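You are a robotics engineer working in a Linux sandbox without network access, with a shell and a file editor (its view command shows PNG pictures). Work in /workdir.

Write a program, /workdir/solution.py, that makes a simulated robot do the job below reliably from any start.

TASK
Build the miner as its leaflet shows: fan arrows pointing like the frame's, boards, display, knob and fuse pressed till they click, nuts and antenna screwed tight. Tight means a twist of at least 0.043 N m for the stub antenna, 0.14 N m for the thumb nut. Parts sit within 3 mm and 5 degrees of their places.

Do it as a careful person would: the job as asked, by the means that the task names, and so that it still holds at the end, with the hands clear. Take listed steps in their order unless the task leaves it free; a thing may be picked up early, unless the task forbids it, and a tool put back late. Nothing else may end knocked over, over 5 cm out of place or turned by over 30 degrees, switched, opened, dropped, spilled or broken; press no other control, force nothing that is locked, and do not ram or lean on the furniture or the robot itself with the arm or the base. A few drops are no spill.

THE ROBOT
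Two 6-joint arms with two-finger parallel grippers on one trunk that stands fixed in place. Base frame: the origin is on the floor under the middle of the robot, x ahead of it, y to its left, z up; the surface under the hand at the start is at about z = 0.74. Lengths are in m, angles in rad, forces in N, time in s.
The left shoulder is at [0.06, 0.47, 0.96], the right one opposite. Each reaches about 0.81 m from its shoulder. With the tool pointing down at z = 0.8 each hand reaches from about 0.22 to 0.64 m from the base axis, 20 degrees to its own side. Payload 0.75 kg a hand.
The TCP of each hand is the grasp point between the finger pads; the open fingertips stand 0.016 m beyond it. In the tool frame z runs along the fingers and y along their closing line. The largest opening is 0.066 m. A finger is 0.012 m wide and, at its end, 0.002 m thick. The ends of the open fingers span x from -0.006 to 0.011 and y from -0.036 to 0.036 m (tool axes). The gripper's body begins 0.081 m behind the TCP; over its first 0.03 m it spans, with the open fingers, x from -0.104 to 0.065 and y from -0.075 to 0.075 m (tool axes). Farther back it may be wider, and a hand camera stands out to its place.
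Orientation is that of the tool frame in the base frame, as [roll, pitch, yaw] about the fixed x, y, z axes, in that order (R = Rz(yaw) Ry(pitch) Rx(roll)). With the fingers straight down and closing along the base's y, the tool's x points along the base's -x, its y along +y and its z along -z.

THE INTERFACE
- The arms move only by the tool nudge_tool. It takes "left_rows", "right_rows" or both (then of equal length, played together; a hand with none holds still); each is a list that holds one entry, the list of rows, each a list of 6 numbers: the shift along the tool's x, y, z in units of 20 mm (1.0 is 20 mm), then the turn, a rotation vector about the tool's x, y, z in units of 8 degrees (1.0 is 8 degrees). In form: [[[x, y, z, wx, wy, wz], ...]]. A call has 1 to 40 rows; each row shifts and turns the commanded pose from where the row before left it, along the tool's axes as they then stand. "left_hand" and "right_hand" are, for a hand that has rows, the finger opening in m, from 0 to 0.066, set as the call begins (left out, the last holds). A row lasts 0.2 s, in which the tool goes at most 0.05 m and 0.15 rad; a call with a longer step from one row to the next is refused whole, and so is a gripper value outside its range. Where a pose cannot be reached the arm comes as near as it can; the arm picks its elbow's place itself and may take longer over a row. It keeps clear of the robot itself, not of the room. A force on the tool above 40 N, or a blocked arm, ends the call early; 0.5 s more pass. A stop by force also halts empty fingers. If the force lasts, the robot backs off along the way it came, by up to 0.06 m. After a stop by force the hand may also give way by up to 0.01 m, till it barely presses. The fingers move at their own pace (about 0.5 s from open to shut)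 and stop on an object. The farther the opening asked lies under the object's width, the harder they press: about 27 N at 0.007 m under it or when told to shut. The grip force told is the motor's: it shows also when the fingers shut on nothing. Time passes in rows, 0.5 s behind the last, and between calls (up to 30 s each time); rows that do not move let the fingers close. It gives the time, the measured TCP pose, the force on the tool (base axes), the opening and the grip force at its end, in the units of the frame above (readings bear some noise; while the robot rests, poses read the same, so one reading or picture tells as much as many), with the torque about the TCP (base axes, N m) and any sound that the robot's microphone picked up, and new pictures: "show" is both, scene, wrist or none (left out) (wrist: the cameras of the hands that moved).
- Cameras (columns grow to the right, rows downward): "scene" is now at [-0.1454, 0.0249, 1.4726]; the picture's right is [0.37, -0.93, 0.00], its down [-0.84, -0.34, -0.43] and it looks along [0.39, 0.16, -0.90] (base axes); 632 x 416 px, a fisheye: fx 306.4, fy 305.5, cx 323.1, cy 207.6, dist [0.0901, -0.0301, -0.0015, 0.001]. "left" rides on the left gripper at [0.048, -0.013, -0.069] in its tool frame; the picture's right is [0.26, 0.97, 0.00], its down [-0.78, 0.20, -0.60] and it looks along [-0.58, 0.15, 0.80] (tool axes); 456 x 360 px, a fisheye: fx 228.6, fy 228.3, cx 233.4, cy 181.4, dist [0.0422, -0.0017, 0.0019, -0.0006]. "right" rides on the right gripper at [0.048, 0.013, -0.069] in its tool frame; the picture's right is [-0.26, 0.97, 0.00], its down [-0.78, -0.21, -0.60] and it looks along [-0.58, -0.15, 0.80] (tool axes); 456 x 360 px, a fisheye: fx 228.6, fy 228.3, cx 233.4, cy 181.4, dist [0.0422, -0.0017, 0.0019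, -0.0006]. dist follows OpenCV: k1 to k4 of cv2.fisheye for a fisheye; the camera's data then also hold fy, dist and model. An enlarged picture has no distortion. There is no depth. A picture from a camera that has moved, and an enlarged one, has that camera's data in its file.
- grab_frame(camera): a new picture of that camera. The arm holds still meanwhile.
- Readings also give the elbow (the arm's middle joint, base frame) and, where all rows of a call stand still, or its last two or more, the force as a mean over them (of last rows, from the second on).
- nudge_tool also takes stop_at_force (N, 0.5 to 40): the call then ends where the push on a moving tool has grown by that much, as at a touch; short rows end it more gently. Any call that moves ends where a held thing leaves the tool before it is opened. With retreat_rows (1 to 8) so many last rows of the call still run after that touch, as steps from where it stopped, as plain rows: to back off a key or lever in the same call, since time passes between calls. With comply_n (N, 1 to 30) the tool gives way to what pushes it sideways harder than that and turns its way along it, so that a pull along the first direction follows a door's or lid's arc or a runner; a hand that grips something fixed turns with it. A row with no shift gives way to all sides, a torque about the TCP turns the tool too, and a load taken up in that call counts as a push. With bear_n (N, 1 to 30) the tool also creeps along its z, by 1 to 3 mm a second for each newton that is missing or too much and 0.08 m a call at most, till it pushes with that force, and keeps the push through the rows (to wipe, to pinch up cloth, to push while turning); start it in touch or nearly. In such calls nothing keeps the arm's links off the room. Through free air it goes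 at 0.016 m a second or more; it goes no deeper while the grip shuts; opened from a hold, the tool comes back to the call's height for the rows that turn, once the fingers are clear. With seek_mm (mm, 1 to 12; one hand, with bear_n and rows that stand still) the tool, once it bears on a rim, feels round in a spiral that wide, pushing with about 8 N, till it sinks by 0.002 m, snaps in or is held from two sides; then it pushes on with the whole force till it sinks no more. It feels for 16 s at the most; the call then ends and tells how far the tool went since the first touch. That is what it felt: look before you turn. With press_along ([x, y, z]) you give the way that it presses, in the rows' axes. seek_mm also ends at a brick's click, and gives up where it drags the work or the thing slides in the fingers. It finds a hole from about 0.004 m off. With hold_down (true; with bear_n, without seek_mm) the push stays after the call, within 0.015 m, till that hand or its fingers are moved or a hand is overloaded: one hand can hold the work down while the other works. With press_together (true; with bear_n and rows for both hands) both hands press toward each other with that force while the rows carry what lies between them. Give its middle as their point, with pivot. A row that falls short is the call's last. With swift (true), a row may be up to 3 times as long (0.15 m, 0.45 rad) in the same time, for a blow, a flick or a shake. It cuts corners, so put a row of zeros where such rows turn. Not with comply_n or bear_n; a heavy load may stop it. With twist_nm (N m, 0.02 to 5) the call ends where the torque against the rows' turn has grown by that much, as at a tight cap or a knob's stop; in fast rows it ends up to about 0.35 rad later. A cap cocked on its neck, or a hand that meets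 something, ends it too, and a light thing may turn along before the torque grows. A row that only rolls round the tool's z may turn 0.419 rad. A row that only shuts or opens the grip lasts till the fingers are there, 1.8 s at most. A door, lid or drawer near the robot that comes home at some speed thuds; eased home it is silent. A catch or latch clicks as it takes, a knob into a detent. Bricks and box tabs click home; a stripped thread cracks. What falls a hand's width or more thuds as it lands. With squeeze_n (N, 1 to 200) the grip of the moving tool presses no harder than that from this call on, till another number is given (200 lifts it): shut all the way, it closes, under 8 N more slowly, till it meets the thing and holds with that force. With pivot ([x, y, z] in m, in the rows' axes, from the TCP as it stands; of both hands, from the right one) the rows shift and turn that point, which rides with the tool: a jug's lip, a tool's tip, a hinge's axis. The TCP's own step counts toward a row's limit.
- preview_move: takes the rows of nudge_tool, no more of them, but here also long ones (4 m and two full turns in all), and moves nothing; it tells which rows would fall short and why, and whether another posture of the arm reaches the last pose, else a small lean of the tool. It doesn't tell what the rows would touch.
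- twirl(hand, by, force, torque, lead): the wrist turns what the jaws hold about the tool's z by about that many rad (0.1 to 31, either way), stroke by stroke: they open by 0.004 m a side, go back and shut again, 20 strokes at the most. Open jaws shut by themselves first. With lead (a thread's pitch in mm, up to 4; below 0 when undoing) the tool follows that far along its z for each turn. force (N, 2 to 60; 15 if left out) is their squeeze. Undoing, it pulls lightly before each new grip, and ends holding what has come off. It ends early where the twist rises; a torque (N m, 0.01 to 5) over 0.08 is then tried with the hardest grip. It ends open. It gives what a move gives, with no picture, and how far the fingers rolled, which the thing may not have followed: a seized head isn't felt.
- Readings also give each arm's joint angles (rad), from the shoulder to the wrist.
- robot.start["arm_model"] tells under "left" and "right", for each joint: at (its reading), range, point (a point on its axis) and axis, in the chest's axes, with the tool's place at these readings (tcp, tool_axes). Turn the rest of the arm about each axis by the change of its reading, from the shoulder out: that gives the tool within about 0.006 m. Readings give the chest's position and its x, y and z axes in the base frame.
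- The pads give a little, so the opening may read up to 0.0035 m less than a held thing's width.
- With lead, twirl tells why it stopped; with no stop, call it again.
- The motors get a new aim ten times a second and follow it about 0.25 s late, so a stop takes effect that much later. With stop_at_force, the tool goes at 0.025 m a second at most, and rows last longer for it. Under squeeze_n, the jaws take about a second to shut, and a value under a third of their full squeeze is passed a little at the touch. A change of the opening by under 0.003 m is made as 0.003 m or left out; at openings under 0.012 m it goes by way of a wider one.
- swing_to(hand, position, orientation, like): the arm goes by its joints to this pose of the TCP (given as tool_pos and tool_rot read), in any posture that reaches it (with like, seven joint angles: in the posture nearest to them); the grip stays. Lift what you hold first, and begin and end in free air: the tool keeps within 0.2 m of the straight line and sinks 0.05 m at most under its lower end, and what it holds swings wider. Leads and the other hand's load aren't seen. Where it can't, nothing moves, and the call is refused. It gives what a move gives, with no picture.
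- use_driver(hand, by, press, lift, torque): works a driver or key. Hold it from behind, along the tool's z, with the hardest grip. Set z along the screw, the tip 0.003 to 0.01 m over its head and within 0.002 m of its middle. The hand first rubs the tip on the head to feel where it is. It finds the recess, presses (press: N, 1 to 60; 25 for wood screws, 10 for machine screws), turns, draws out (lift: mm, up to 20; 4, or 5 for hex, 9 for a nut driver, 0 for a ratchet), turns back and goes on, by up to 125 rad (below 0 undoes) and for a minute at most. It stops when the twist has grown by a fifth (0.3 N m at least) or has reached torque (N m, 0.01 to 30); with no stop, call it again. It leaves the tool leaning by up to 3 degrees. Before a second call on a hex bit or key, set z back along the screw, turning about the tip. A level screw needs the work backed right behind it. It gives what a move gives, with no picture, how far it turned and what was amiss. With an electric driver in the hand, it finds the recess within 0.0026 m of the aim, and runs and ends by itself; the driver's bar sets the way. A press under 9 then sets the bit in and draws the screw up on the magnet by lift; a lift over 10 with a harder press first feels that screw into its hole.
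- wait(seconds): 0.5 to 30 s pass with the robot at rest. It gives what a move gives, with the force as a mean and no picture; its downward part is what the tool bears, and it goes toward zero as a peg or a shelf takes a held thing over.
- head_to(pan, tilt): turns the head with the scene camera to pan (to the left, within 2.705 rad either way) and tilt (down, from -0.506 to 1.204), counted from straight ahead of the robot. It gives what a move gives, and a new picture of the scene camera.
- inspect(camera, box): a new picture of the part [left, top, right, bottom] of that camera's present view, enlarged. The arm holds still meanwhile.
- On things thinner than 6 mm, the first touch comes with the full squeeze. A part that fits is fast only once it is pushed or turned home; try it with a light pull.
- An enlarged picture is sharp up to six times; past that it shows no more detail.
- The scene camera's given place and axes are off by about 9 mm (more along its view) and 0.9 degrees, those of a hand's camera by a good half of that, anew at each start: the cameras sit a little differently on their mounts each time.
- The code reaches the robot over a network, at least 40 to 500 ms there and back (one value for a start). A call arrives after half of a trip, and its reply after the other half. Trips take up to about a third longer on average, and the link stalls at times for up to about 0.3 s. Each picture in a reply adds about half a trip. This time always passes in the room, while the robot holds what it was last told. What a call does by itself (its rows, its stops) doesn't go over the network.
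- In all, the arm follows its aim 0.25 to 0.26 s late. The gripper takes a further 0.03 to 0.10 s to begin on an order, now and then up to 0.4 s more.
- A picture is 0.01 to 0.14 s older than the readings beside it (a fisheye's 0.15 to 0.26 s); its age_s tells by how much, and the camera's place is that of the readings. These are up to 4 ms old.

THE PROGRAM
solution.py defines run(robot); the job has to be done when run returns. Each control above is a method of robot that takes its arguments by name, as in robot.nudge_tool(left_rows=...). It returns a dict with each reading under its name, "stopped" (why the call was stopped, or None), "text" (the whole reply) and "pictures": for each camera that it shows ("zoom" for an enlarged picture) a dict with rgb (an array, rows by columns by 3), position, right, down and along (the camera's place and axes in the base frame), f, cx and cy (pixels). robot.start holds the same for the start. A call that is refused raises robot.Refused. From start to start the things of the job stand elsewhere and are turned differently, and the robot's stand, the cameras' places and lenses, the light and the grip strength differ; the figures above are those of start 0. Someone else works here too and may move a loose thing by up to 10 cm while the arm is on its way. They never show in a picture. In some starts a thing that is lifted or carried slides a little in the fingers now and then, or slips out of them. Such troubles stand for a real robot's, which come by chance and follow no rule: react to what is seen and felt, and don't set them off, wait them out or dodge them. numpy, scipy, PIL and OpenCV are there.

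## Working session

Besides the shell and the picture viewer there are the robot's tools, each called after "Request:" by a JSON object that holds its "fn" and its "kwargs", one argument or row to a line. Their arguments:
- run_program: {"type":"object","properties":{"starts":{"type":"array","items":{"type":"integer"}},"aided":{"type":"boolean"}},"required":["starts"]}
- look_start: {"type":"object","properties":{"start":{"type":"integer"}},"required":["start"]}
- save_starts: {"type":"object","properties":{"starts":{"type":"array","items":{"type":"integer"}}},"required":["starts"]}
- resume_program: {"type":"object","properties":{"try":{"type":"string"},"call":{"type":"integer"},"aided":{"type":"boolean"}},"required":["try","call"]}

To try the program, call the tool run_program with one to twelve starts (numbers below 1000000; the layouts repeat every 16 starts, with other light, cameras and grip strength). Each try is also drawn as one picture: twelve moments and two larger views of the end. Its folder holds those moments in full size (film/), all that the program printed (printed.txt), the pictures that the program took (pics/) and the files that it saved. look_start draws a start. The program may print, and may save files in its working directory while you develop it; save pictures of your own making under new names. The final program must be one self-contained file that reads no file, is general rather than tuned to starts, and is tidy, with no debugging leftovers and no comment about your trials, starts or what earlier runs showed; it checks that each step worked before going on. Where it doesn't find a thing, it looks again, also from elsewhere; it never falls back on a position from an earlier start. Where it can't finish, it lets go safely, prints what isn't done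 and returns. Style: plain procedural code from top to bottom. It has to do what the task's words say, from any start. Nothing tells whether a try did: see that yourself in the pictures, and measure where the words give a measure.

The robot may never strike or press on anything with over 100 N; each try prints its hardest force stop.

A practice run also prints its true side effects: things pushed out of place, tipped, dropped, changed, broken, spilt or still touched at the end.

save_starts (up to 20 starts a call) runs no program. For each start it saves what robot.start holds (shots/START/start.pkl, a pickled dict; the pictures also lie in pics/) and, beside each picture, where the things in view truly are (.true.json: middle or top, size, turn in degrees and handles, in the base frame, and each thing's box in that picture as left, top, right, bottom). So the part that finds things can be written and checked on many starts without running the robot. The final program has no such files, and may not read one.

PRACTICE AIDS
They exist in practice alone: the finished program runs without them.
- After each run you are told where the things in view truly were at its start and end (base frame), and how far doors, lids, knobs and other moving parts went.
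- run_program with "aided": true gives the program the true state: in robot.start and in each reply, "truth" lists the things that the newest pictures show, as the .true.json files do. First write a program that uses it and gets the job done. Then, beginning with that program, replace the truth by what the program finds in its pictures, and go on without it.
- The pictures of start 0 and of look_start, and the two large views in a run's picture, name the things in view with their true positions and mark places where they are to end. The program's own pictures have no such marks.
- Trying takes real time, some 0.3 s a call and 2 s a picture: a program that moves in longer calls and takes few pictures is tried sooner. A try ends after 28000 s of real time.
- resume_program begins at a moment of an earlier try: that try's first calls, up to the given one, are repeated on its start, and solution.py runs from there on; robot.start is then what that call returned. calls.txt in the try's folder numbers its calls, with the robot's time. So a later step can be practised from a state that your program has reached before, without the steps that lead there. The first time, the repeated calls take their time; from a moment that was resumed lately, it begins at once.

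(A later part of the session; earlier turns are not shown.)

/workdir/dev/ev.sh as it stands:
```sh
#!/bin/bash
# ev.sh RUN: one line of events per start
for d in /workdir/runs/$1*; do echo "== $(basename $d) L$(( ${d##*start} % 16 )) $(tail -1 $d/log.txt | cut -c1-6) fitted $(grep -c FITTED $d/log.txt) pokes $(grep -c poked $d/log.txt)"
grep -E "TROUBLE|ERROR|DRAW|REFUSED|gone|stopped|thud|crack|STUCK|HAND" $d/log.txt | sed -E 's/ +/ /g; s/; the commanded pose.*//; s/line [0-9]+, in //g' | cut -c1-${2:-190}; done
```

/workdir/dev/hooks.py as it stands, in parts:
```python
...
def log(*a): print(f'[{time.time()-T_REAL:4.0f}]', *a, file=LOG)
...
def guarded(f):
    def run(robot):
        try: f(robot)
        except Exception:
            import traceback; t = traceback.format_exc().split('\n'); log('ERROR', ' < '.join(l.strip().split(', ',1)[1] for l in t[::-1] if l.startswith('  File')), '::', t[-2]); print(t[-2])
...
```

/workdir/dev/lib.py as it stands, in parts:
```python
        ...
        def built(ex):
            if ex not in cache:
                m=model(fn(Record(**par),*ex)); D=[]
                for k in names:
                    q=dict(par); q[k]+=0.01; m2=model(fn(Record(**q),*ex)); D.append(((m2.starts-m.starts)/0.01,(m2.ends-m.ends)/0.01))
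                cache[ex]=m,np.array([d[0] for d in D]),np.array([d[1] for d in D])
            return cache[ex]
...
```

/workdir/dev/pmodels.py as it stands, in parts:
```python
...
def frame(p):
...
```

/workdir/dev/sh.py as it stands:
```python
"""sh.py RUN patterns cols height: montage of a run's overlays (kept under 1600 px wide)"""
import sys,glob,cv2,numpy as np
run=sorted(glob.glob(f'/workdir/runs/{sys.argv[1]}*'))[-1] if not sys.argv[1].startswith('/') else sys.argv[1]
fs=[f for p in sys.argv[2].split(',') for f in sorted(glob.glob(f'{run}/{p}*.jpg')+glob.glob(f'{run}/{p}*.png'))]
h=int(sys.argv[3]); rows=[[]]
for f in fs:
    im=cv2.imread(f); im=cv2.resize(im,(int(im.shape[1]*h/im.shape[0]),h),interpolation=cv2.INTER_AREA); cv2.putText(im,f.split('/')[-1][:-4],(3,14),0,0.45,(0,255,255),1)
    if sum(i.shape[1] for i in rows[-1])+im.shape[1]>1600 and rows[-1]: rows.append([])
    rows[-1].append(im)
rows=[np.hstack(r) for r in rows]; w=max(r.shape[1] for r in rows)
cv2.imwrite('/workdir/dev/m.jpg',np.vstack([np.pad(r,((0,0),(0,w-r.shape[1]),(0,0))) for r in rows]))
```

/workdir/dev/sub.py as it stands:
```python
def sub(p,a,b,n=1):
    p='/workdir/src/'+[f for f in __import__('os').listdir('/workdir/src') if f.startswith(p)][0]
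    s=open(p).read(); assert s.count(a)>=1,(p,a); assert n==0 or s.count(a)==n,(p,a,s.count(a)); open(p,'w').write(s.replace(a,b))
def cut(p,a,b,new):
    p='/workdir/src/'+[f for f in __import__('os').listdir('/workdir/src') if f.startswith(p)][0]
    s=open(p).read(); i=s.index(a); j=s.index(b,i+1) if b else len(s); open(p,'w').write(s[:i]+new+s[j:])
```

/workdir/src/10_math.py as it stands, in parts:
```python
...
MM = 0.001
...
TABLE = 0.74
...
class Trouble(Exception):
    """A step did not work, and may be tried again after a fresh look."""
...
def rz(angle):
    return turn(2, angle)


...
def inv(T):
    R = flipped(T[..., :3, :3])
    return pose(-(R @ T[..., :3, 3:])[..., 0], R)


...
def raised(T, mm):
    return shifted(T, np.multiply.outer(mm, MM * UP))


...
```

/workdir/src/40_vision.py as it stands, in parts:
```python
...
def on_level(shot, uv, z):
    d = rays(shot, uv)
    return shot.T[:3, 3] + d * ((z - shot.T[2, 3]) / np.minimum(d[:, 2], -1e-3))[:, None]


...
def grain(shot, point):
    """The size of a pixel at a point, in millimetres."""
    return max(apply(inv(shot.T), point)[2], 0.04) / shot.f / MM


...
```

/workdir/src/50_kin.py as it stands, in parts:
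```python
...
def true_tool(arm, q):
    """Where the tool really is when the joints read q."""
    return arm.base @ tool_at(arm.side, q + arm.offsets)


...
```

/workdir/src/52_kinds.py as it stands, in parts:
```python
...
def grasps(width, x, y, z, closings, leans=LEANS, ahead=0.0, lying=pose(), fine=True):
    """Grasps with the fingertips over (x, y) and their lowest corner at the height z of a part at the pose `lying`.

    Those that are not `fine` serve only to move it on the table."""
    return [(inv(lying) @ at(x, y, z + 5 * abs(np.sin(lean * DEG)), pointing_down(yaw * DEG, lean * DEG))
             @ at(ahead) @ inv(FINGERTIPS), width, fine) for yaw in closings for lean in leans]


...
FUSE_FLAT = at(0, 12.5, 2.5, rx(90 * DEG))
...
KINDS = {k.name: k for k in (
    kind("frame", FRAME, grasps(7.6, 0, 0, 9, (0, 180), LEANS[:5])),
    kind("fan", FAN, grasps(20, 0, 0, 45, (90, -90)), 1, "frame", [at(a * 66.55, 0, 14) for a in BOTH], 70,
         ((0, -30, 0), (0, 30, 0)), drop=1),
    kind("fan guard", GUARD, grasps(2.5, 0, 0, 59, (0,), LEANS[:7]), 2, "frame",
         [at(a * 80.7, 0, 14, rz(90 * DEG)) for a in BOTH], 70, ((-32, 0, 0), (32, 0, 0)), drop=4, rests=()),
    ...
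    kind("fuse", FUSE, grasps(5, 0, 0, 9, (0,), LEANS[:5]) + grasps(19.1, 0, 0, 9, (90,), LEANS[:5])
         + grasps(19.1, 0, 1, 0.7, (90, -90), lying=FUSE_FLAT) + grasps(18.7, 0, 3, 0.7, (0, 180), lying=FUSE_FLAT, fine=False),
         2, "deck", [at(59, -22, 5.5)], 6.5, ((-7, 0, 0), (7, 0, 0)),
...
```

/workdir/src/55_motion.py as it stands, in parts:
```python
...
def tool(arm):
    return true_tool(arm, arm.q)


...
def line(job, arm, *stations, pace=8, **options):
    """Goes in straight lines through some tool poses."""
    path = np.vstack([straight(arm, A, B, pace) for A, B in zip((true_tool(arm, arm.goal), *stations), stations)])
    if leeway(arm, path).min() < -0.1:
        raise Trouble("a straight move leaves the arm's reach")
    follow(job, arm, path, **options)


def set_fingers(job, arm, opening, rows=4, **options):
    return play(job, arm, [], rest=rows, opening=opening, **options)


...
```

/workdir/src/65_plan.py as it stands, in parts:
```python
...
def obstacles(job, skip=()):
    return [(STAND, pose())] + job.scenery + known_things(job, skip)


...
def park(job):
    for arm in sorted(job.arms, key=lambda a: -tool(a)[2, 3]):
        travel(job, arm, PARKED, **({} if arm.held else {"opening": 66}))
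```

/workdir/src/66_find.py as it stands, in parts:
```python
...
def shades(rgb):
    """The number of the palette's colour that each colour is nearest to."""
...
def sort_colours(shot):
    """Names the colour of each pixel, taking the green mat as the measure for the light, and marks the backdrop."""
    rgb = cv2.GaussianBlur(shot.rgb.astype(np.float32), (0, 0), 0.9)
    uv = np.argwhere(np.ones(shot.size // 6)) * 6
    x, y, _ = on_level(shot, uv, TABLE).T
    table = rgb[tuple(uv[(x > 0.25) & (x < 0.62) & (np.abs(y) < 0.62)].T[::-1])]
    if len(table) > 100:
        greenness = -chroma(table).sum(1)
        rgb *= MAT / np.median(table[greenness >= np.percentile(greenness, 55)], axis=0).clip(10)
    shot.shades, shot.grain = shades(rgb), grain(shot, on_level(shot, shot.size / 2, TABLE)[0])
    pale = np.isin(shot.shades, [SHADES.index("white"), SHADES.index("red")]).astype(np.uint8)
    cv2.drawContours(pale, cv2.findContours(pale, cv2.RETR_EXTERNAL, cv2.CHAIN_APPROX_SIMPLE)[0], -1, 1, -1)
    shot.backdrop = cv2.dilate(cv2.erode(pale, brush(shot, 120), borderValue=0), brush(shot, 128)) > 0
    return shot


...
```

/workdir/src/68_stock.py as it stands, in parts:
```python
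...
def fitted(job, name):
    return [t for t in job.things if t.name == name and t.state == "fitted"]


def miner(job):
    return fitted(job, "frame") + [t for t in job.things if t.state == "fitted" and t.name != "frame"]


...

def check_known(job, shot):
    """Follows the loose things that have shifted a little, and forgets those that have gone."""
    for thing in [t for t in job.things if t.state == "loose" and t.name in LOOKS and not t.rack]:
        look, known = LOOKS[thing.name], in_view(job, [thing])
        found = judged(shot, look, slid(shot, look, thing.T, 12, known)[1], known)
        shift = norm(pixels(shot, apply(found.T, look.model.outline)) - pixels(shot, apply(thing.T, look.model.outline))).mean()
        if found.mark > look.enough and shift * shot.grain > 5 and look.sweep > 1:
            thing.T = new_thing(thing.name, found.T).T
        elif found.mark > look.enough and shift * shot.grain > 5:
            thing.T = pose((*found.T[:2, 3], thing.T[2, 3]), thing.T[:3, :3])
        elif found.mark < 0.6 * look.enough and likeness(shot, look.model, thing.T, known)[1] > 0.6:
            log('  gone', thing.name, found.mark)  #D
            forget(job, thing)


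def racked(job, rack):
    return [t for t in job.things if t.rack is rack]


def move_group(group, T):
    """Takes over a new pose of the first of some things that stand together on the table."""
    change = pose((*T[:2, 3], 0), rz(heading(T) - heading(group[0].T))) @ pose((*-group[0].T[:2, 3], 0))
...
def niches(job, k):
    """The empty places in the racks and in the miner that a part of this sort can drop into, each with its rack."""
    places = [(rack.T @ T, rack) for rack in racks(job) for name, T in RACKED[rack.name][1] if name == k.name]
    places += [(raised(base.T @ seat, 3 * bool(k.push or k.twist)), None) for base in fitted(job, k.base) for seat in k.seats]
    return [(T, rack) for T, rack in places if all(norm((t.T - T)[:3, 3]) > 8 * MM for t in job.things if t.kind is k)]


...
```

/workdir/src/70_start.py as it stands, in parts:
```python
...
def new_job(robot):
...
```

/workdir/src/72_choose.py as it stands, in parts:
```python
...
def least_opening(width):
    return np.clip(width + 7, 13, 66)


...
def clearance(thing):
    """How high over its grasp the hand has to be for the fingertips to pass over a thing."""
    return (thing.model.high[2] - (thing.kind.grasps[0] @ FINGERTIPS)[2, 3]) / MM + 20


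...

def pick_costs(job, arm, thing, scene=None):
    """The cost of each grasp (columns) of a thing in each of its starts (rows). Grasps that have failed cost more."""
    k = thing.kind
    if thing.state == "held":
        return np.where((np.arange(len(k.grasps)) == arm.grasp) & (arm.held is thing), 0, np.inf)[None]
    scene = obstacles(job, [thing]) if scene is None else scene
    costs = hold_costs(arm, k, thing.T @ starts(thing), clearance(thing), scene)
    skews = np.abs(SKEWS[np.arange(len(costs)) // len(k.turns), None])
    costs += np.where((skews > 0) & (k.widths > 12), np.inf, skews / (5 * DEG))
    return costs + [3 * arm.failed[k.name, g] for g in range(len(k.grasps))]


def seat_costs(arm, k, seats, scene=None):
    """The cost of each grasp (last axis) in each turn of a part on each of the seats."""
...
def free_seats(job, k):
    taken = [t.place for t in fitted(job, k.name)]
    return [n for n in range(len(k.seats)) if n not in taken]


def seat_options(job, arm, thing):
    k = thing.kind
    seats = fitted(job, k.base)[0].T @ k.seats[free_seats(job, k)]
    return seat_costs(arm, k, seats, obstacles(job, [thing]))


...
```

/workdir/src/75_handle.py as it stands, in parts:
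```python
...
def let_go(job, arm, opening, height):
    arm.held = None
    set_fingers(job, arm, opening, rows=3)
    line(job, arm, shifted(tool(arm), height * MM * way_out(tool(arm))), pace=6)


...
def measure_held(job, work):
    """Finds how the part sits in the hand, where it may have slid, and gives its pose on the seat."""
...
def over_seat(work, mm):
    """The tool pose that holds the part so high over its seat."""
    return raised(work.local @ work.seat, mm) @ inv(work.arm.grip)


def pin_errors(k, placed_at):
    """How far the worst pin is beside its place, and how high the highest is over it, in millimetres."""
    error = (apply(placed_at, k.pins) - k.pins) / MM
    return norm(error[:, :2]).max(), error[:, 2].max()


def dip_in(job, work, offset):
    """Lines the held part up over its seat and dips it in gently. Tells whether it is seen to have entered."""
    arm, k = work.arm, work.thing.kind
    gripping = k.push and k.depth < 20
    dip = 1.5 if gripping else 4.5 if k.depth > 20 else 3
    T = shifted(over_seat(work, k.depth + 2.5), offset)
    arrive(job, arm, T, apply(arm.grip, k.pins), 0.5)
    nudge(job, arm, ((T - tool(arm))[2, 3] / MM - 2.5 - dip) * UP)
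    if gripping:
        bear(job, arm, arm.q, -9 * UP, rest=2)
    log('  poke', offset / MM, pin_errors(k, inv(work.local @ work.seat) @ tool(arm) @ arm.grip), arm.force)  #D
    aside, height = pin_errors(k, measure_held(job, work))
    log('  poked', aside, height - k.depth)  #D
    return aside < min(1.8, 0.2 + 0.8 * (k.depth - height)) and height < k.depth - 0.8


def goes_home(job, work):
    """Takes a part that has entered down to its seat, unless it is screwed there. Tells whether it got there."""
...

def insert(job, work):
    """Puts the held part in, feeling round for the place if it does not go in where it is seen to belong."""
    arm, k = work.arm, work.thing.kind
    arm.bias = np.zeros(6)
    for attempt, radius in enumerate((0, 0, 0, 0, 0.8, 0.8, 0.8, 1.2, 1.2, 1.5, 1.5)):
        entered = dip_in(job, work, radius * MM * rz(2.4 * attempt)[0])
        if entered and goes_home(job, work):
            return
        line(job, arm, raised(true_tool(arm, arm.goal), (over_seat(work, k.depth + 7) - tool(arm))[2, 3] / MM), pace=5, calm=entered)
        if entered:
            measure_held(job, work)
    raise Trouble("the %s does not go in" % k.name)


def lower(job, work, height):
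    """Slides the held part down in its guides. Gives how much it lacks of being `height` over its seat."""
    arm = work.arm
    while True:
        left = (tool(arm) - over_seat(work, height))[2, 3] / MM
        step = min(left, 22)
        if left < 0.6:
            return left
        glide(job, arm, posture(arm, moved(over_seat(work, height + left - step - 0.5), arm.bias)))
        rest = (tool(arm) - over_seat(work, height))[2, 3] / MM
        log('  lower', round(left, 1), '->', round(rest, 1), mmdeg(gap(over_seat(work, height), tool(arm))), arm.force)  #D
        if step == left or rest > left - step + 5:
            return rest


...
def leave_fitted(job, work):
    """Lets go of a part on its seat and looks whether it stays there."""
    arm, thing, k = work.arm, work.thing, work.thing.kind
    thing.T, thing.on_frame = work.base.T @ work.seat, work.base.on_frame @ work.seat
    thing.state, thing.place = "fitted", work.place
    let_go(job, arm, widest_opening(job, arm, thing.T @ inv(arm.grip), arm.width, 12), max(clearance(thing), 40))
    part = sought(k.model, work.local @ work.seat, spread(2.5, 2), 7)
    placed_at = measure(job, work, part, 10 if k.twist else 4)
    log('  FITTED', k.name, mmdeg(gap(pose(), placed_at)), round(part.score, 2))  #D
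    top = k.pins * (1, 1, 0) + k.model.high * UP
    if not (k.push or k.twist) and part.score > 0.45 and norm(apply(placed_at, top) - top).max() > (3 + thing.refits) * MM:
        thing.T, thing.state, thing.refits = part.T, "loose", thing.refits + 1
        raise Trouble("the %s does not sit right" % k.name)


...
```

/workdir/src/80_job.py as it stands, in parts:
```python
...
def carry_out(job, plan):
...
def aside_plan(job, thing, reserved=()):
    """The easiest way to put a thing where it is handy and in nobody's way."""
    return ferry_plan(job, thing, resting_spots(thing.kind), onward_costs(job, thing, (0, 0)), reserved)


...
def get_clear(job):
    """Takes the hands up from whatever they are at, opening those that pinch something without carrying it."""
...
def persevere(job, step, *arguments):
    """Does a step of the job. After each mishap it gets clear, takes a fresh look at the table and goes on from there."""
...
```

```bash
cd /workdir; dev/ev.sh 068 150 | awk '{k=substr($0,8); if(k!=p)print; p=k}'
```

```text
== 068_start57 L9 [ 673] fitted 0 pokes 0
== 068_start59 L11 [4741] fitted 18 pokes 95
[1140] HAND at [('left', array([0.27, 0.56, 1.1 ]), 66.0, None, None), ('right', array([ 0.29, -0.02, 0.79]), 7.2, 'frame', array([ 0.41, -0.05, 0.74]
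[1140] call 110 nudge_tool stopped in row 7 (right hand): the held thing left the tool
[1140] TROUBLE the frame has slipped from the right hand
[1169] HAND at [('left', array([0.28, 0.56, 1.1 ]), 66.0, None, None), ('right', array([ 0.31, -0.03, 0.79]), 7.2, 'frame', array([ 0.32, -0.03, 0.74]
[1169] call 133 nudge_tool stopped in row 6 (right hand): the held thing left the tool
[1169] TROUBLE the frame has slipped from the right hand
[2921] TROUBLE the fuse does not go in
[4741] ERROR persevere < run < run :: <run_path>.Stuck: the fuse does not go in
== 068_start60 L12 [ 257] fitted 0 pokes 0
== 068_start61 L13 [2681] fitted 19 pokes 19
== 068_start62 L14 [ 658] fitted 0 pokes 0
== 068_start63 L15 [2819] fitted 18 pokes 21
[1895] HAND at [('left', array([0.27, 0.56, 1.1 ]), 0.0, None, None), ('right', array([0.37, 0.01, 0.85]), 19.0, 'thumb nut', array([ 0.48, -0.12, 0.7
[1895] call 725 nudge_tool stopped in row 13 (right hand): the held thing left the tool
[1895] TROUBLE the thumb nut has slipped from the right hand
[2199] TROUBLE the deck is not where it was
== 068_start64 L0 [1047] fitted 0 pokes 0
== 068_start65 L1 [1059] fitted 0 pokes 0
== 068_start66 L2 [ 642] fitted 0 pokes 0
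== 068_start67 L3 [ 659] fitted 0 pokes 0
== 068_start69 L5 [ 674] fitted 0 pokes 0
== 068_start71 L7 [ 647] fitted 0 pokes 0
```

```bash
cd /workdir; free -m; nproc; cat /sys/fs/cgroup/memory.max /sys/fs/cgroup/memory.peak /sys/fs/cgroup/memory.events 2>/dev/null; df -h /workdir /tmp | cat; du -sh runs; ps aux --sort=-rss | head -5 | cut -c1-150; for s in 57 60 64; do tail -n 2 runs/068_start$s/log.txt | cut -c1-160; tail -n 3 runs/068_start$s/printed.txt; done
```

```text
               total        used        free      shared  buff/cache   available
Mem:            3984         342        2676          13        1206        3642
Swap:              0           0           0
2
Filesystem      Size  Used Avail Use% Mounted on
/dev/vda        252G  9.2G   72G  12% /
/dev/vda        252G  9.2G   72G  12% /
7.7G	runs
USER       PID %CPU %MEM    VSZ   RSS TTY      STAT START   TIME COMMAND
root         1  0.6  0.3  67724 14404 ?        S<Ll Dec25   3:06 /process_api --firecracker-init --addr 0.0.0.0:2024 --max-ws-buffer-size 32768 --bloc
agent    13518  0.0  0.1   7112  4184 ?        R    02:21   0:00 ps aux --sort=-rss
agent      445  0.0  0.0   6004  3480 ?        Ss   Dec25   0:01 bash /dev/fd/3
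[ 669]    misfit 0.4 2.4
[ 673] right frame [-0.    0.55 -0.29 -0.14 -0.1  -0.01] 0.68 410
[ 254] scene frame [-1.23 -0.31  1.35 -0.01 -0.04 -0.03] 0.71 600
[ 257]    misfit 0.6 2.6
[1046] right frame [-0.11  0.33  0.02  0.11 -0.24  0.09] 0.75 600
[1047]    misfit 1.2 6.5
```

```bash
cd /workdir; grep -A60 'work place' runs/068_start59/log.txt | grep -v 'seen\|arrive\|misfit\|group\|checkpoint' | head -36 | cut -c1-170; echo; grep -A50 'PLAN fuse' runs/068_start59/log.txt | grep -v 'seen\|arrive\|misfit\|group\|checkpoint' | head -48 | cut -c1-190
```

```text
[1108] work place [ 0.3  -0.02] -15.00000000000005 27.668161914700693 stay 234.97700012469767 ['thumb nut']
[1109] PLAN thumb nut right grasp 0 cost 0.4 [ 0.3  -0.08] [ 0.35 -0.21]
[1116]     locate 0 [-0.74 -0.01 -0.22  0.04 -0.01 -0.97] r:0.81/292/w1.0
[1116]     locate 0 [-0.02  0.01 -0.07  0.04 -0.01 -0.21] r:0.81/292/w1.0
[1119]     descend 0 -0.1 0.9
[1119]   gripped thumb nut 18.7 of 19.8 24.7 [-0.77  0.15  0.04 -0.   -0.31  0.07]
[1124]     locate 0 [ 0.32 -0.4   1.3   0.25  0.28 -0.3 ] r:0.49/455/w1.0 s:0.78/57/w1.0
[1127] PLAN frame right grasp 0 cost 2.0 [ 0.42 -0.05] [ 0.3  -0.02]
[1130]     locate 0 [-0.17  0.13  0.19 -0.14 -0.12  0.03] r:0.72/600/w1.0
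[1130]     locate 0 [ 0.01 -0.01  0.05 -0.   -0.01  0.  ] r:0.73/600/w1.0
[1133]     descend 0 0.3 0.9
[1134]   gripped frame 7.2 of 7.6 25.3 [-0.6   0.54 -0.27 -0.12  0.03  0.29]
[1139]     locate 0 [-0.91  0.09  0.35  0.5   0.29 -0.3 ] r:0.79/160/w1.0 s:0.58/321/w1.0
[1140]   HAND at [('left', array([0.27, 0.56, 1.1 ]), 66.0, None, None), ('right', array([ 0.29, -0.02,  0.79]), 7.2, 'frame', array([ 0.41, -0.05,  0.74]))]
[1140]   call 110 nudge_tool stopped in row 7 (right hand): the held thing left the tool; the commanded pose is now the measured one 
[1140] TROUBLE the frame has slipped from the right hand
[1154]   survey lacking [] scenery 3 strange 0 blind 64
[1159] work place [ 0.3  -0.02] -15.00000000000005 23.668161914700693 stay 24.69287445489247 []
[1159] PLAN frame right grasp 0 cost 1.8 [ 0.32 -0.03] [ 0.3  -0.02]
[1163]     locate 0 [ 0.07 -0.05  0.26  0.01 -0.18 -0.02] r:0.73/600/w1.0
[1163]     locate 0 [ 0.03 -0.   -0.03  0.03 -0.01 -0.  ] r:0.75/600/w1.0
[1166]     descend 0 0.2 0.1
[1167]   gripped frame 7.2 of 7.6 25.8 [-0.02 -0.01 -0.17  0.3  -0.11 -0.13]
[1169]   HAND at [('left', array([0.28, 0.56, 1.1 ]), 66.0, None, None), ('right', array([ 0.31, -0.03,  0.79]), 7.2, 'frame', array([ 0.32, -0.03,  0.74]))]
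[1169]   call 133 nudge_tool stopped in row 6 (right hand): the held thing left the tool; the commanded pose is now the measured one 
[1169] TROUBLE the frame has slipped from the right hand
[1184]   survey lacking [] scenery 3 strange 0 blind 63
[1187] work place [ 0.31 -0.03] -21.016428248232764 21.381257948016007 stay 21.381257948016007 []
[1190] scene frame [-0.12 -0.08 -0.1   0.08  0.03  0.  ] 0.72 600
[1194] left frame [-0.21 -0.06 -0.12 -0.05 -0.07  0.02] 0.69 600
[1197] left frame [ 0.51 -0.12 -0.16 -0.   -0.12  0.12] 0.65 444
[1201] left frame [ 0.18  0.11 -0.42 -0.03  0.11 -0.08] 0.72 600
[1204] left frame [ 0.1   0.02 -0.07 -0.01  0.04 -0.07] 0.75 600
[1210] right frame [ 0.45  0.09  0.19 -0.15 -0.14 -0.03] 0.69 600
[1213] right frame [ 0.07 -0.34  0.28 -0.11 -0.05 -0.14] 0.67 526
[1217] right frame [ 0.39 -0.09  0.21  0.03  0.15 -0.08] 0.66 600

[2504] PLAN fuse right grasp 10 cost 17.7 [ 0.27 -0.25] [ 0.48 -0.07]
[2513]     locate 0 [-0.04  0.83  0.45 -0.19  0.04 -0.69] r:0.74/409/w1.0
[2513]     locate 0 [-0.03 -0.    0.16 -0.18  0.04 -0.04] r:0.74/407/w1.0
[2515]     descend 0 0.2 0.1
[2516]   gripped fuse 18.0 of 19.1 24.9 [-0.07 -0.02 -0.25 -0.15  0.06  0.22]
[2523]     locate 0 [-0.64  1.1  -0.94  1.13  0.42  0.31] r:0.59/292/w1.0 s:0.21/14/w1.0
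[2574] PLAN fuse left grasp 30 cost 9.7 [ 0.48 -0.07] None
[2586]     locate 0 [ 0.28 -2.16 -0.63 -0.09 -0.1  -0.08] l:0.87/278/w1.0
[2586]     locate 0 [ 0.01 -0.13 -0.12 -0.07 -0.08 -0.  ] l:0.87/277/w1.0
[2589]     descend 0 1.3 1.1
[2590]     descend 1 1.2 0.4
[2592]     descend 2 1.7 0.5
[2593]   gripped fuse 18.2 of 19.1 25.3 [-1.43  0.35 -0.99 -0.22  0.09  0.08]
[2602]   watch [-0.22 -0.87  0.44] 0.1699999999998299 2.5102098493109777
[2613]     locate 0 [ 0.3   1.4   2.79  0.63 -0.42  0.26] r:0.73/247/w0.6 s:0.79/76/w0.9 l:0.85/209/w0.9
[2613]     locate 1 [ 0.38 -0.15  0.73 -0.07  0.04 -0.04] r:0.50/600/w1.0 s:0.69/600/w1.0 l:0.68/555/w0.9
[2614]     locate 0 [-0.    0.01  0.01  0.03 -0.01  0.02] r:0.73/246/w0.6 s:0.77/79/w0.9 l:0.87/209/w0.9
[2614]     locate 1 [ 0.   -0.    0.01 -0.    0.01 -0.01] r:0.51/600/w1.0 s:0.69/600/w1.0 l:0.68/554/w0.9
[2615]   grip change [-0.24  1.41  2.8   0.77 -0.15  0.27] on seat [ 0.18  2.63 23.56  0.93 -0.42  0.24]
[2625]   poke [ 0. -0.  0.] (np.float64(1.06769965135223), np.float64(5.4064259132952115)) [ 1.1 -3.1 10.4]
[2630]     locate 0 [ 0.35  0.66  0.33  1.42 -0.44  0.25] r:0.79/246/w0.7 s:0.78/76/w0.9 l:0.86/218/w0.9
[2630]     locate 1 [ 0.1  -0.14  0.83 -0.09  0.07 -0.02] r:0.47/600/w0.9 s:0.69/600/w1.0 l:0.68/473/w1.0
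[2630]   grip change [0.08 0.74 0.33 1.48 0.12 0.25] on seat [-0.93  0.38  5.65  1.71  0.12  0.25]
[2630]   poked 1.0164624522218044 -0.8344640724847032
[2639]   poke [-0. -0.  0.] (np.float64(0.7244538925064948), np.float64(5.25207191354542)) [ 1.  -1.8 12.6]
[2644]     locate 0 [ 0.04  0.1   0.18  2.33 -1.04  0.09] r:0.79/242/w0.5 s:0.77/72/w0.9 l:0.78/216/w0.8
[2644]     locate 1 [ 0.05 -0.18  0.8  -0.07  0.07 -0.06] r:0.47/600/w0.9 s:0.69/600/w1.0 l:0.67/472/w1.0
[2645]     locate 0 [-0.1   0.05  0.01  0.06  0.14 -0.03] r:0.78/232/w0.5 s:0.77/73/w0.9 l:0.81/226/w0.8
[2645]     locate 1 [-0.01  0.01 -0.02 -0.01  0.   -0.  ] r:0.48/600/w0.9 s:0.68/600/w1.0 l:0.68/475/w1.0
[2645]   grip change [-0.11  0.12  0.19  2.56  0.04  0.07] on seat [-0.69 -0.    5.49  2.92  0.1   0.17]
[2645]   poked 0.6868691507946514 -1.0004264374773335
[2649]   lower 6.3 -> 5.3 [ 0.48 -1.27  5.35 -0.04 -0.11 -0.4 ] [-1.9  3.5  6.1]
[2651]   press 10 [-0.19  0.31 -1.62  0.12  0.24  0.27] [-1.5 -2.1 12. ] False
[2654]   press 16 [-0.38  0.62 -2.33 -0.01  0.09  0.09] [-0.1 -0.6 20.5] False
[2656]   press 22 [-0.28  0.62 -2.33 -0.01  0.09  0.09] [ 1.   1.6 28.4] False
[2659]   press 28 [-0.17  0.63 -2.33  0.01  0.13  0.28] [-1.9  1.3 33.4] False
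[2670]     locate 0 [-0.05 -0.16  0.02  0.45 -0.13  0.05] r:0.67/224/w0.7 s:0.79/71/w0.9 l:0.82/200/w0.9
[2670]     locate 1 [ 0.14  1.18  0.82 -0.13  0.07 -0.06] r:0.45/600/w0.9 s:0.71/600/w1.0 l:0.69/402/w1.0
[2671]   grip change [ 0.01 -0.16  0.02  0.46  0.05  0.05] on seat [ 0.14  0.15  2.84  1.49  0.37 -0.01]
[2678]   poke [0. 0. 0.] (np.float64(0.7234820408286978), np.float64(6.8399550898099735)) [ 1.1 -0.8 12. ]
[2683]     locate 0 [-0.37 -0.35 -0.15 -0.45  0.2  -0.04] r:0.62/298/w0.8 s:0.78/78/w1.0 l:0.82/236/w0.9
[2683]     locate 1 [ 0.34  2.31  0.87 -0.07  0.06  0.71] r:0.49/600/w1.0 s:0.68/600/w1.0 l:0.67/537/w1.0
[2684]     locate 0 [ 0.11  0.23  0.14  0.69 -0.27  0.1 ] r:0.81/257/w0.6 s:0.79/79/w0.9 l:0.86/203/w0.9
[2684]     locate 1 [ 0.04  0.03 -0.02 -0.01  0.03  0.01] r:0.49/600/w1.0 s:0.68/600/w1.0 l:0.66/551/w0.9
[2685]   grip change [-0.2  -0.21 -0.    0.25  0.03  0.06] on seat [-0.21 -3.71  6.85  0.06 -0.09 -0.74]
[2685]   poked 3.8024236008660046 0.3635995898289881
[2695]   poke [ 0. -0.  0.] (np.float64(0.6858317822734074), np.float64(5.375578073123605)) [-2.   1.9 12.7]
[2700]     locate 0 [ 0.36  0.31 -0.12 -0.18  0.15  0.03] r:0.80/241/w0.6 s:0.80/76/w0.9 l:0.84/227/w0.8
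```

```bash
cd /workdir; ls runs/068_start59 | grep -E '^o0[23]' | tr '\n' ' '; sed -n '104,112p;128,135p' runs/068_start59/calls.txt; ls runs/068_start59 | grep -E '^o.*c1[12][0-9][0-9]' | head -20 | tr '\n' ' '; grep -A200 'PLAN fuse left' runs/068_start59/log.txt | grep -E 'on seat|snap|lower|press 28' | sed -E 's/grip change.*on seat//' | cut -c8-100 | head -50
```

```text
o020_frame.jpg o021_frame.jpg o022_frame.jpg o023_frame.jpg o024_frame.jpg o025_frame.jpg o026_survey.jpg o027_c81.jpg o028_c81.jpg o029_c92.jpg o030_c98.jpg o031_c98.jpg o032_c109.jpg o033_survey.jpg o034_c124.jpg o035_c124.jpg o036_survey.jpg o037_frame.jpg o038_frame.jpg o039_frame.jpg 104 330.6 s swing_to
105 332.5 s nudge_tool
106 335.0 s nudge_tool
107 340.7 s nudge_tool
108 341.0 s inspect
109 341.5 s inspect
110 344.3 s nudge_tool
111 345.4 s swing_to
112 346.5 s swing_to
128 383.5 s swing_to
129 384.6 s swing_to
130 385.8 s swing_to
131 387.7 s nudge_tool
132 390.1 s nudge_tool
133 391.8 s nudge_tool
134 392.8 s swing_to
135 393.9 s swing_to
o181_c1106.jpg o182_c1106.jpg o183_c1115.jpg o184_c1123.jpg o185_c1123.jpg o186_c1133.jpg o187_c1140.jpg o188_c1140.jpg o189_c1148.jpg o190_c1158.jpg o191_c1165.jpg o192_c1175.jpg o193_c1182.jpg o194_c1192.jpg o195_c1203.jpg o196_c1213.jpg o197_c1220.jpg o198_c1230.jpg o199_c1237.jpg o200_c1247.jpg    [ 0.18  2.63 23.56  0.93 -0.42  0.24]
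   [-0.93  0.38  5.65  1.71  0.12  0.25]
   [-0.69 -0.    5.49  2.92  0.1   0.17]
  lower 6.3 -> 5.3 [ 0.48 -1.27  5.35 -0.04 -0.11 -0.4 ] [-1.9  3.5  6.1]
  press 28 [-0.17  0.63 -2.33  0.01  0.13  0.28] [-1.9  1.3 33.4] False
   [ 0.14  0.15  2.84  1.49  0.37 -0.01]
   [-0.21 -3.71  6.85  0.06 -0.09 -0.74]
   [-0.51  0.14  5.27  0.02  0.14 -0.01]
  lower 5.3 -> 4.0 [-0.28 -0.    3.97 -0.04 -0.12 -0.39] [-2.8  4.7  5.4]
  press 28 [ 0.31 -0.08 -0.71  0.05  0.11  0.39] [ 3.  -2.9 36.3] False
   [ 0.14 -0.37 12.47 -0.09 -0.16 -0.46]
   [-0.52 -0.04  5.37  1.21  0.01  0.28]
  lower 5.7 -> 4.2 [-0.41  0.05  4.23  0.05  0.15 -0.2 ] [-2.5  5.   6.7]
  press 28 [ 0.2   0.2  -0.3   0.21  0.19  0.32] [ 0.8 -2.9 36.4] False
   [-0.75 -0.31 12.18 -1.17  0.07 -0.54]
   [-0.53 -0.06  5.4   1.36 -0.19 -0.1 ]
  lower 5.8 -> 5.2 [ 0.03 -0.89  5.22  0.04 -0.25 -0.13] [-2.   3.4  7.2]
  press 28 [-0.08  0.42 -1.32  0.08  0.17  0.3 ] [ 1.   0.7 36.9] False
   [ 0.13  0.53  9.51 -0.52 -0.07 -0.19]
   [-0.34 -0.36  4.6   1.14 -0.1   0.2 ]
  lower 4.9 -> 3.8 [-0.34 -0.19  3.84 -0.12  0.22 -0.12] [-1.   3.   5.4]
  press 28 [ 0.11  0.21 -0.1   0.11  0.24  0.32] [-0.9  0.2 33.8] False
   [-0.18  0.22 11.97  1.25  0.49 -0.36]
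   [-0.67 -0.26  5.68  0.53  0.17  0.22]
  lower 5.8 -> 5.5 [-0.23 -0.56  5.48 -0.31  0.36  0.05] [-3.6  6.1  7.7]
  press 28 [ 0.29  0.09 -0.49  0.4   0.37  0.34] [-1.1  2.5 36.1] False
   [-2.26  0.66 10.19 -0.76  0.33  0.12]
   [ 0.41 -0.24  5.55  0.55  0.29  0.25]
  lower 5.7 -> 6.0 [ 0.6  -0.55  5.96 -0.21  0.42  0.18] [-0.9  4.3  7. ]
  press 28 [ 0.11  0.22 -0.01 -0.01  0.12  0.27] [ 0.2 -0.4 34.2] False
   [ 1.15  0.3   8.34  1.01  0.25 -0.04]
   [-0.75  0.06  6.3   3.79  0.24  0.2 ]
   [ 1.39  0.08  9.76 -1.42  0.35  0.42]
   [ 0.92 -2.12 17.48  4.42 -0.16  0.06]
   [ 1.58 -0.79 10.32 -0.55  0.9   0.43]
   [ 3.05  0.9  10.   -0.51  1.07  0.64]
   [ 3.58  0.75  9.84 -0.37  0.88  0.68]
   [ 3.54  0.35 10.32 -0.69  0.33  0.21]
   [ 2.88  0.37 10.48 -0.54  0.3   0.39]
   [ 4.13  1.64  9.95 -0.08  0.5   0.86]
   [ 3.79 -0.12 10.05 -0.41  0.79  0.39]
   [ 1.77  0.59 11.03 -0.86  0.51  0.27]
   [ 4.66  0.66 10.07 -0.46  0.23  0.4 ]
   [ 1.44 -1.06 10.67 -0.66  0.71  0.14]
   [ 3.76  2.3  10.43 -0.2   0.24  0.48]
   [ 0.69  0.35 20.23 -0.14 -0.42  0.06]
   [ 0.55 -0.88 10.15 -0.31  0.27  0.22]
   [ 2.32  0.05 10.42 -0.25  0.43  0.43]
   [ 3.45  0.72 10.36 -0.88  0.76  0.7 ]
   [ 3.86  0.71  9.56 -0.14  0.72  0.62]
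```

```bash
cd /workdir; python3 dev/sh.py 068_start59 'o032,o033,o181,o185,o191,o199' 330
```

```text
(no output)
```

View /workdir/dev/m.jpg

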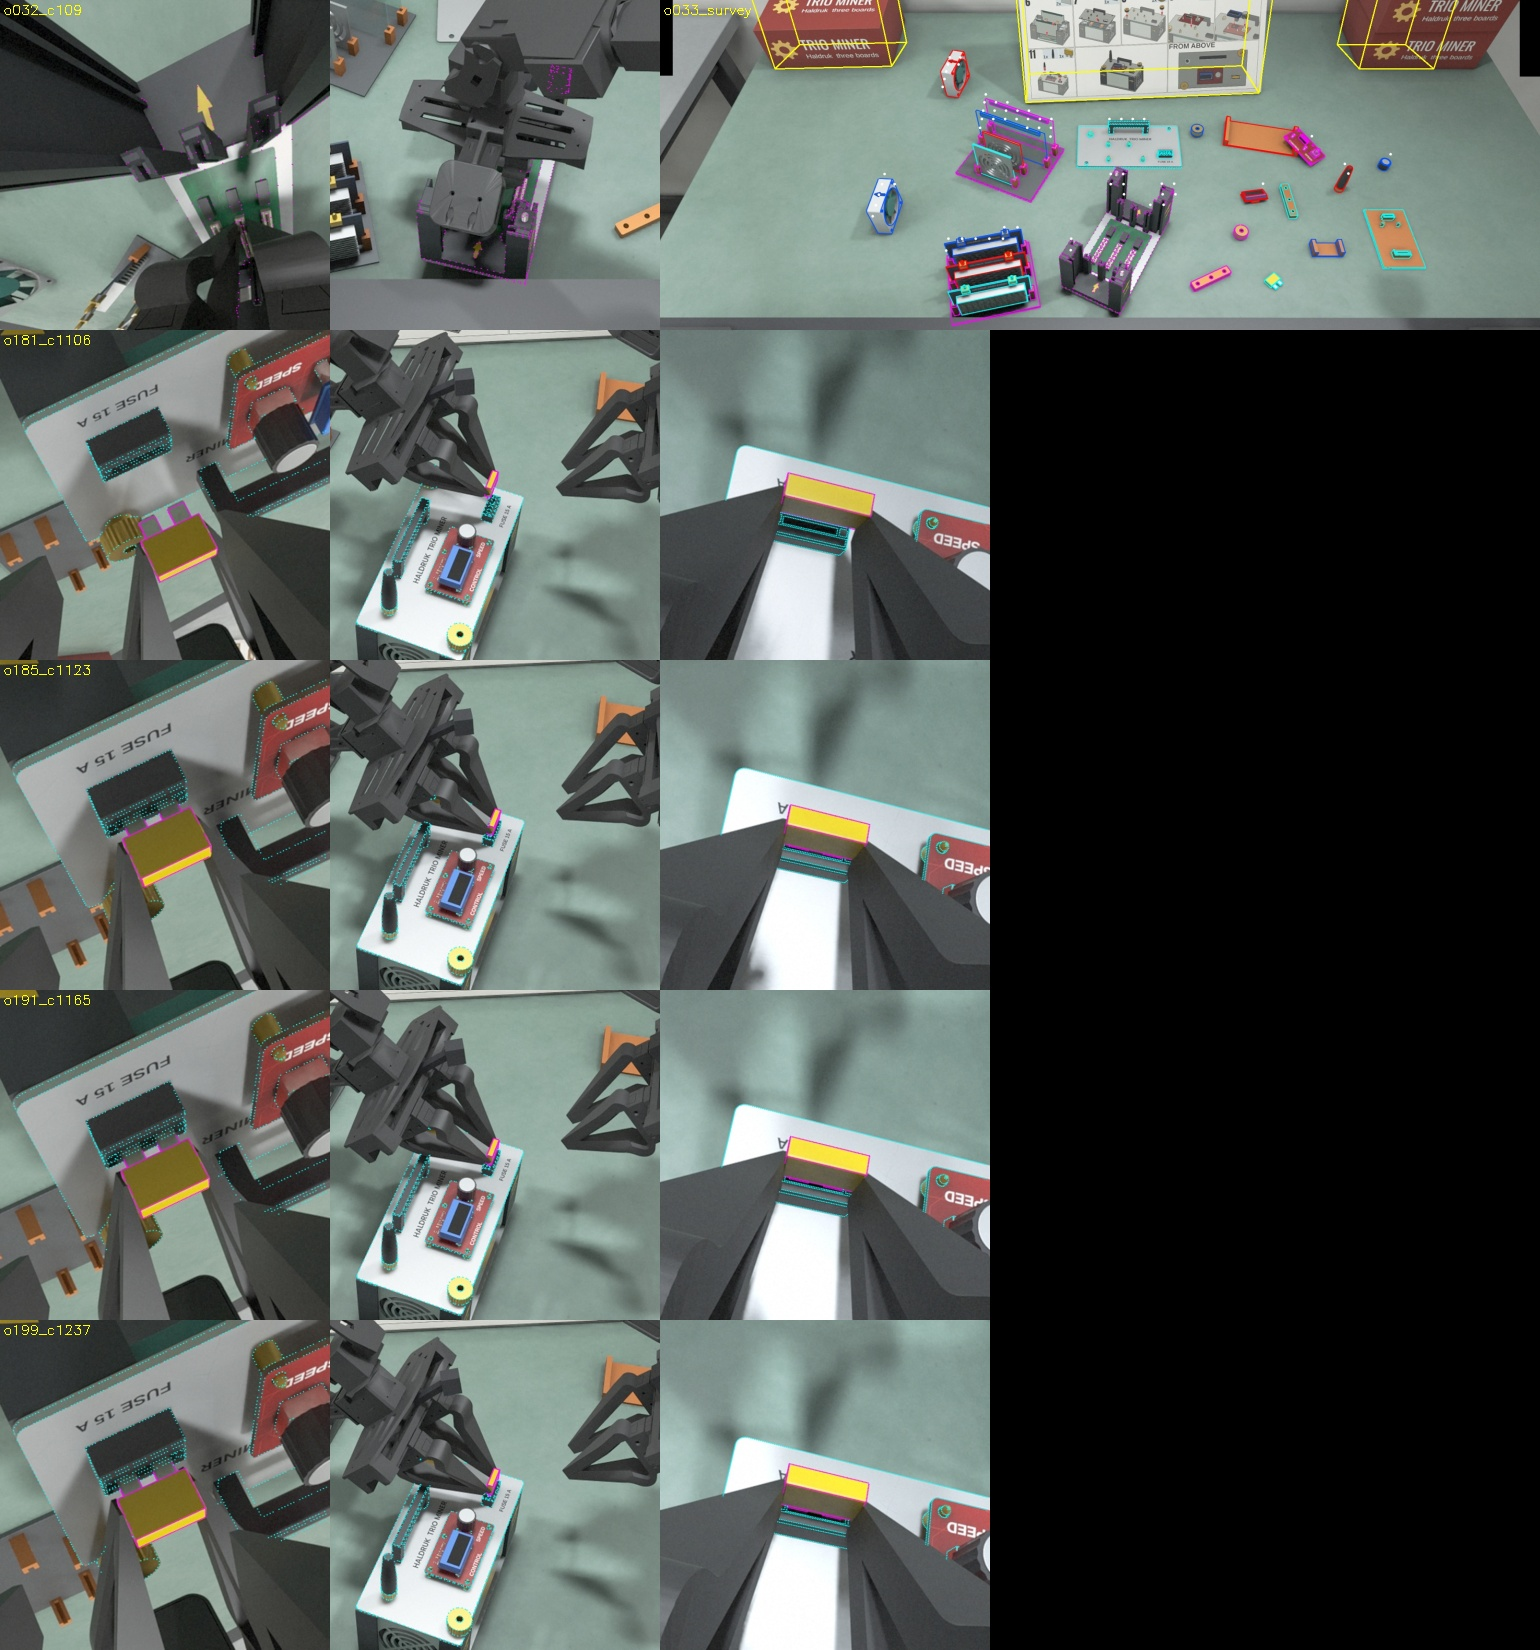

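```bash
cd /workdir; cat > /tmp/e.py <<'EOF'
exec(open('dev/sub.py').read())
sub('52','grasps(19.1, 0, 1, 0.7, (90, -90), lying=FUSE_FLAT)','grasps(19.1, 0, -0.5, 0.9, (90, -90), lying=FUSE_FLAT)')
sub('66','shot.shades, shot.grain = shades(rgb), grain(shot, on_level(shot, shot.size / 2, TABLE)[0])',
 '''shot.shades = np.vstack([shades(rows) for rows in np.array_split(rgb, 24)])
    shot.grain = grain(shot, on_level(shot, shot.size / 2, TABLE)[0])''')
# the frame holds what stands in it
sub('68','''    return fitted(job, "frame") + [t for t in job.things if t.state == "fitted" and t.name != "frame"]
''','''    return [t for frame in fitted(job, "frame") for t in [frame] + racked(job, frame)]
''')
sub('68','''def racked(job, rack):
    return [t for t in job.things if t.rack is rack]


''','')
sub('68','''def miner(job):''','''def racked(job, rack):
    """The parts that stand in a rack, or in the frame."""
    return [t for t in job.things if t.rack is rack]


def miner(job):''')
sub('68','''    places += [(raised(base.T @ seat, 3 * bool(k.push or k.twist)), None) for base in fitted(job, k.base) for seat in k.seats]''',
'''    places += [(raised(base.T @ seat, 3 * bool(k.push or k.twist)), miner(job)[0]) for base in fitted(job, k.base) for seat in k.seats]''')
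sub('75','''    thing.state, thing.place = "fitted", work.place
''','''    thing.state, thing.place, thing.rack = "fitted", work.place, miner(job)[0]
''')
cut('75','def insert','def lower','''def insert(job, work):
    """Puts the held part in, feeling round for the place if it does not go in where it is seen to belong.

    If it enters but keeps stopping short, it is left there to be taken in another grasp."""
    arm, thing, k = work.arm, work.thing, work.thing.kind
    arm.bias, balks = np.zeros(6), 0
    for attempt, radius in enumerate((0, 0, 0, 0, 0.8, 0.8, 0.8, 1.2, 1.2, 1.5, 1.5)):
        entered = dip_in(job, work, radius * MM * rz(2.4 * attempt)[0])
        if entered and goes_home(job, work):
            return
        balks += entered
        if entered and balks > 1 and has_entered(k, measure_held(job, work)):
            thing.T, thing.state, thing.rack = work.base.T @ inv(work.local) @ tool(arm) @ arm.grip, "loose", miner(job)[0]
            let_go(job, arm, least_opening(arm.width), max(clearance(thing), 40))
            break
        line(job, arm, raised(true_tool(arm, arm.goal), (over_seat(work, k.depth + 7) - tool(arm))[2, 3] / MM), pace=5, calm=entered)
        if entered:
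            measure_held(job, work)
    arm.failed[k.name, arm.grasp] += 3
    raise Trouble("the %s does not go in" % k.name)


''')
sub('75','''    aside, height = pin_errors(k, measure_held(job, work))
    log('  poked', aside, height - k.depth)  #D
    return aside < min(1.8, 0.2 + 0.8 * (k.depth - height)) and height < k.depth - 0.8
''','''    return has_entered(k, measure_held(job, work))
''')
sub('75','''def dip_in(job, work, offset):''','''def has_entered(k, placed_at):
    aside, height = pin_errors(k, placed_at)
    log('  poked', aside, height - k.depth)  #D
    return aside < min(1.8, 0.2 + 0.8 * (k.depth - height)) and height < k.depth - 0.8


def dip_in(job, work, offset):''')
sub('72','''    return seat_costs(arm, k, seats, obstacles(job, [thing]))
''','''    return seat_costs(arm, k, seats, obstacles(job, [thing])) + failures(arm, k)
''')
sub('72','''    return costs + [3 * arm.failed[k.name, g] for g in range(len(k.grasps))]
''','''    return costs + 2 * failures(arm, k)
''')
sub('72',''' Grasps that have failed cost more."""''','''"""''')
sub('72','''def pick_costs(''','''def failures(arm, k):
    """How often each grasp has failed. They count against it, so that a new try goes differently."""
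    return np.array([arm.failed[k.name, g] for g in range(len(k.grasps))])


def pick_costs(''')
sub('68','''def check_known(job, shot):''','''def check_known(job, shot):''')
cut('80','def run(robot):',None,'''def withdraw(job):
    """Sets down what the hands hold and parks them. If there is no way to do that, they just open."""
    try:
        get_clear(job)
        for held in [arm.held for arm in job.arms if arm.held]:
            carry_out(job, aside_plan(job, held))
        park(job)
    except (Trouble, job.robot.Refused):
        for arm in job.arms:
            set_fingers(job, arm, arm.opening + 12)


def run(robot):
    job = new_job(robot)
    try:
        persevere(job, get_ready)
        persevere(job, set_up_frame)
        for k in list(KINDS.values())[1:]:
            persevere(job, fit_all, k)
    except (Stuck, robot.Refused) as reason:
        print("Stopped:", reason)
        log('STUCK', reason)  #D
    withdraw(job)
    undone = ["%s (%d)" % (k.name, len(free_seats(job, k))) for k in KINDS.values() if free_seats(job, k)]
    print("Not fitted: " + ", ".join(undone) if undone else "The miner is built.")
''')
EOF
python3 /tmp/e.py; python3 dev/mem.py; grep -n "miner(job)" src/*.py | cut -c1-170
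```

```text
start 91
shot peak 87 MB rss 158 max 187 t 0.2
[2376 1069]
sort peak 58 MB rss 189 max 189 t 1.3
add peak 170 MB rss 283 max 351 t 61.3
map peak 11 MB rss 283 max 351 t 0.1
known peak 70 MB rss 283 max 351 t 3.3
work peak 145 MB rss 292 max 392 t 6.4
best peak 6 MB rss 292 max 392 t 0.7
aside peak 15 MB rss 292 max 392 t 0.3
aside peak 73 MB rss 317 max 392 t 26.1
room peak 10 MB rss 317 max 392 t 0.3
src/68_stock.py:32:def miner(job):
src/68_stock.py:91:    places += [(raised(base.T @ seat, 3 * bool(k.push or k.twist)), miner(job)[0]) for base in fitted(job, k.base) for seat in k.seats]
src/68_stock.py:159:    for group in filter(None, groups + [miner(job)]):
src/75_handle.py:148:    others = [t for t in miner(job) if t is not work.thing]
src/75_handle.py:160:    move_group(miner(job), target.T @ inv(base.on_frame))
src/75_handle.py:236:            thing.T, thing.state, thing.rack = work.base.T @ inv(work.local) @ tool(arm) @ arm.grip, "loose", miner(job)[0]
src/75_handle.py:407:    thing.state, thing.place, thing.rack = "fitted", work.place, miner(job)[0]
```

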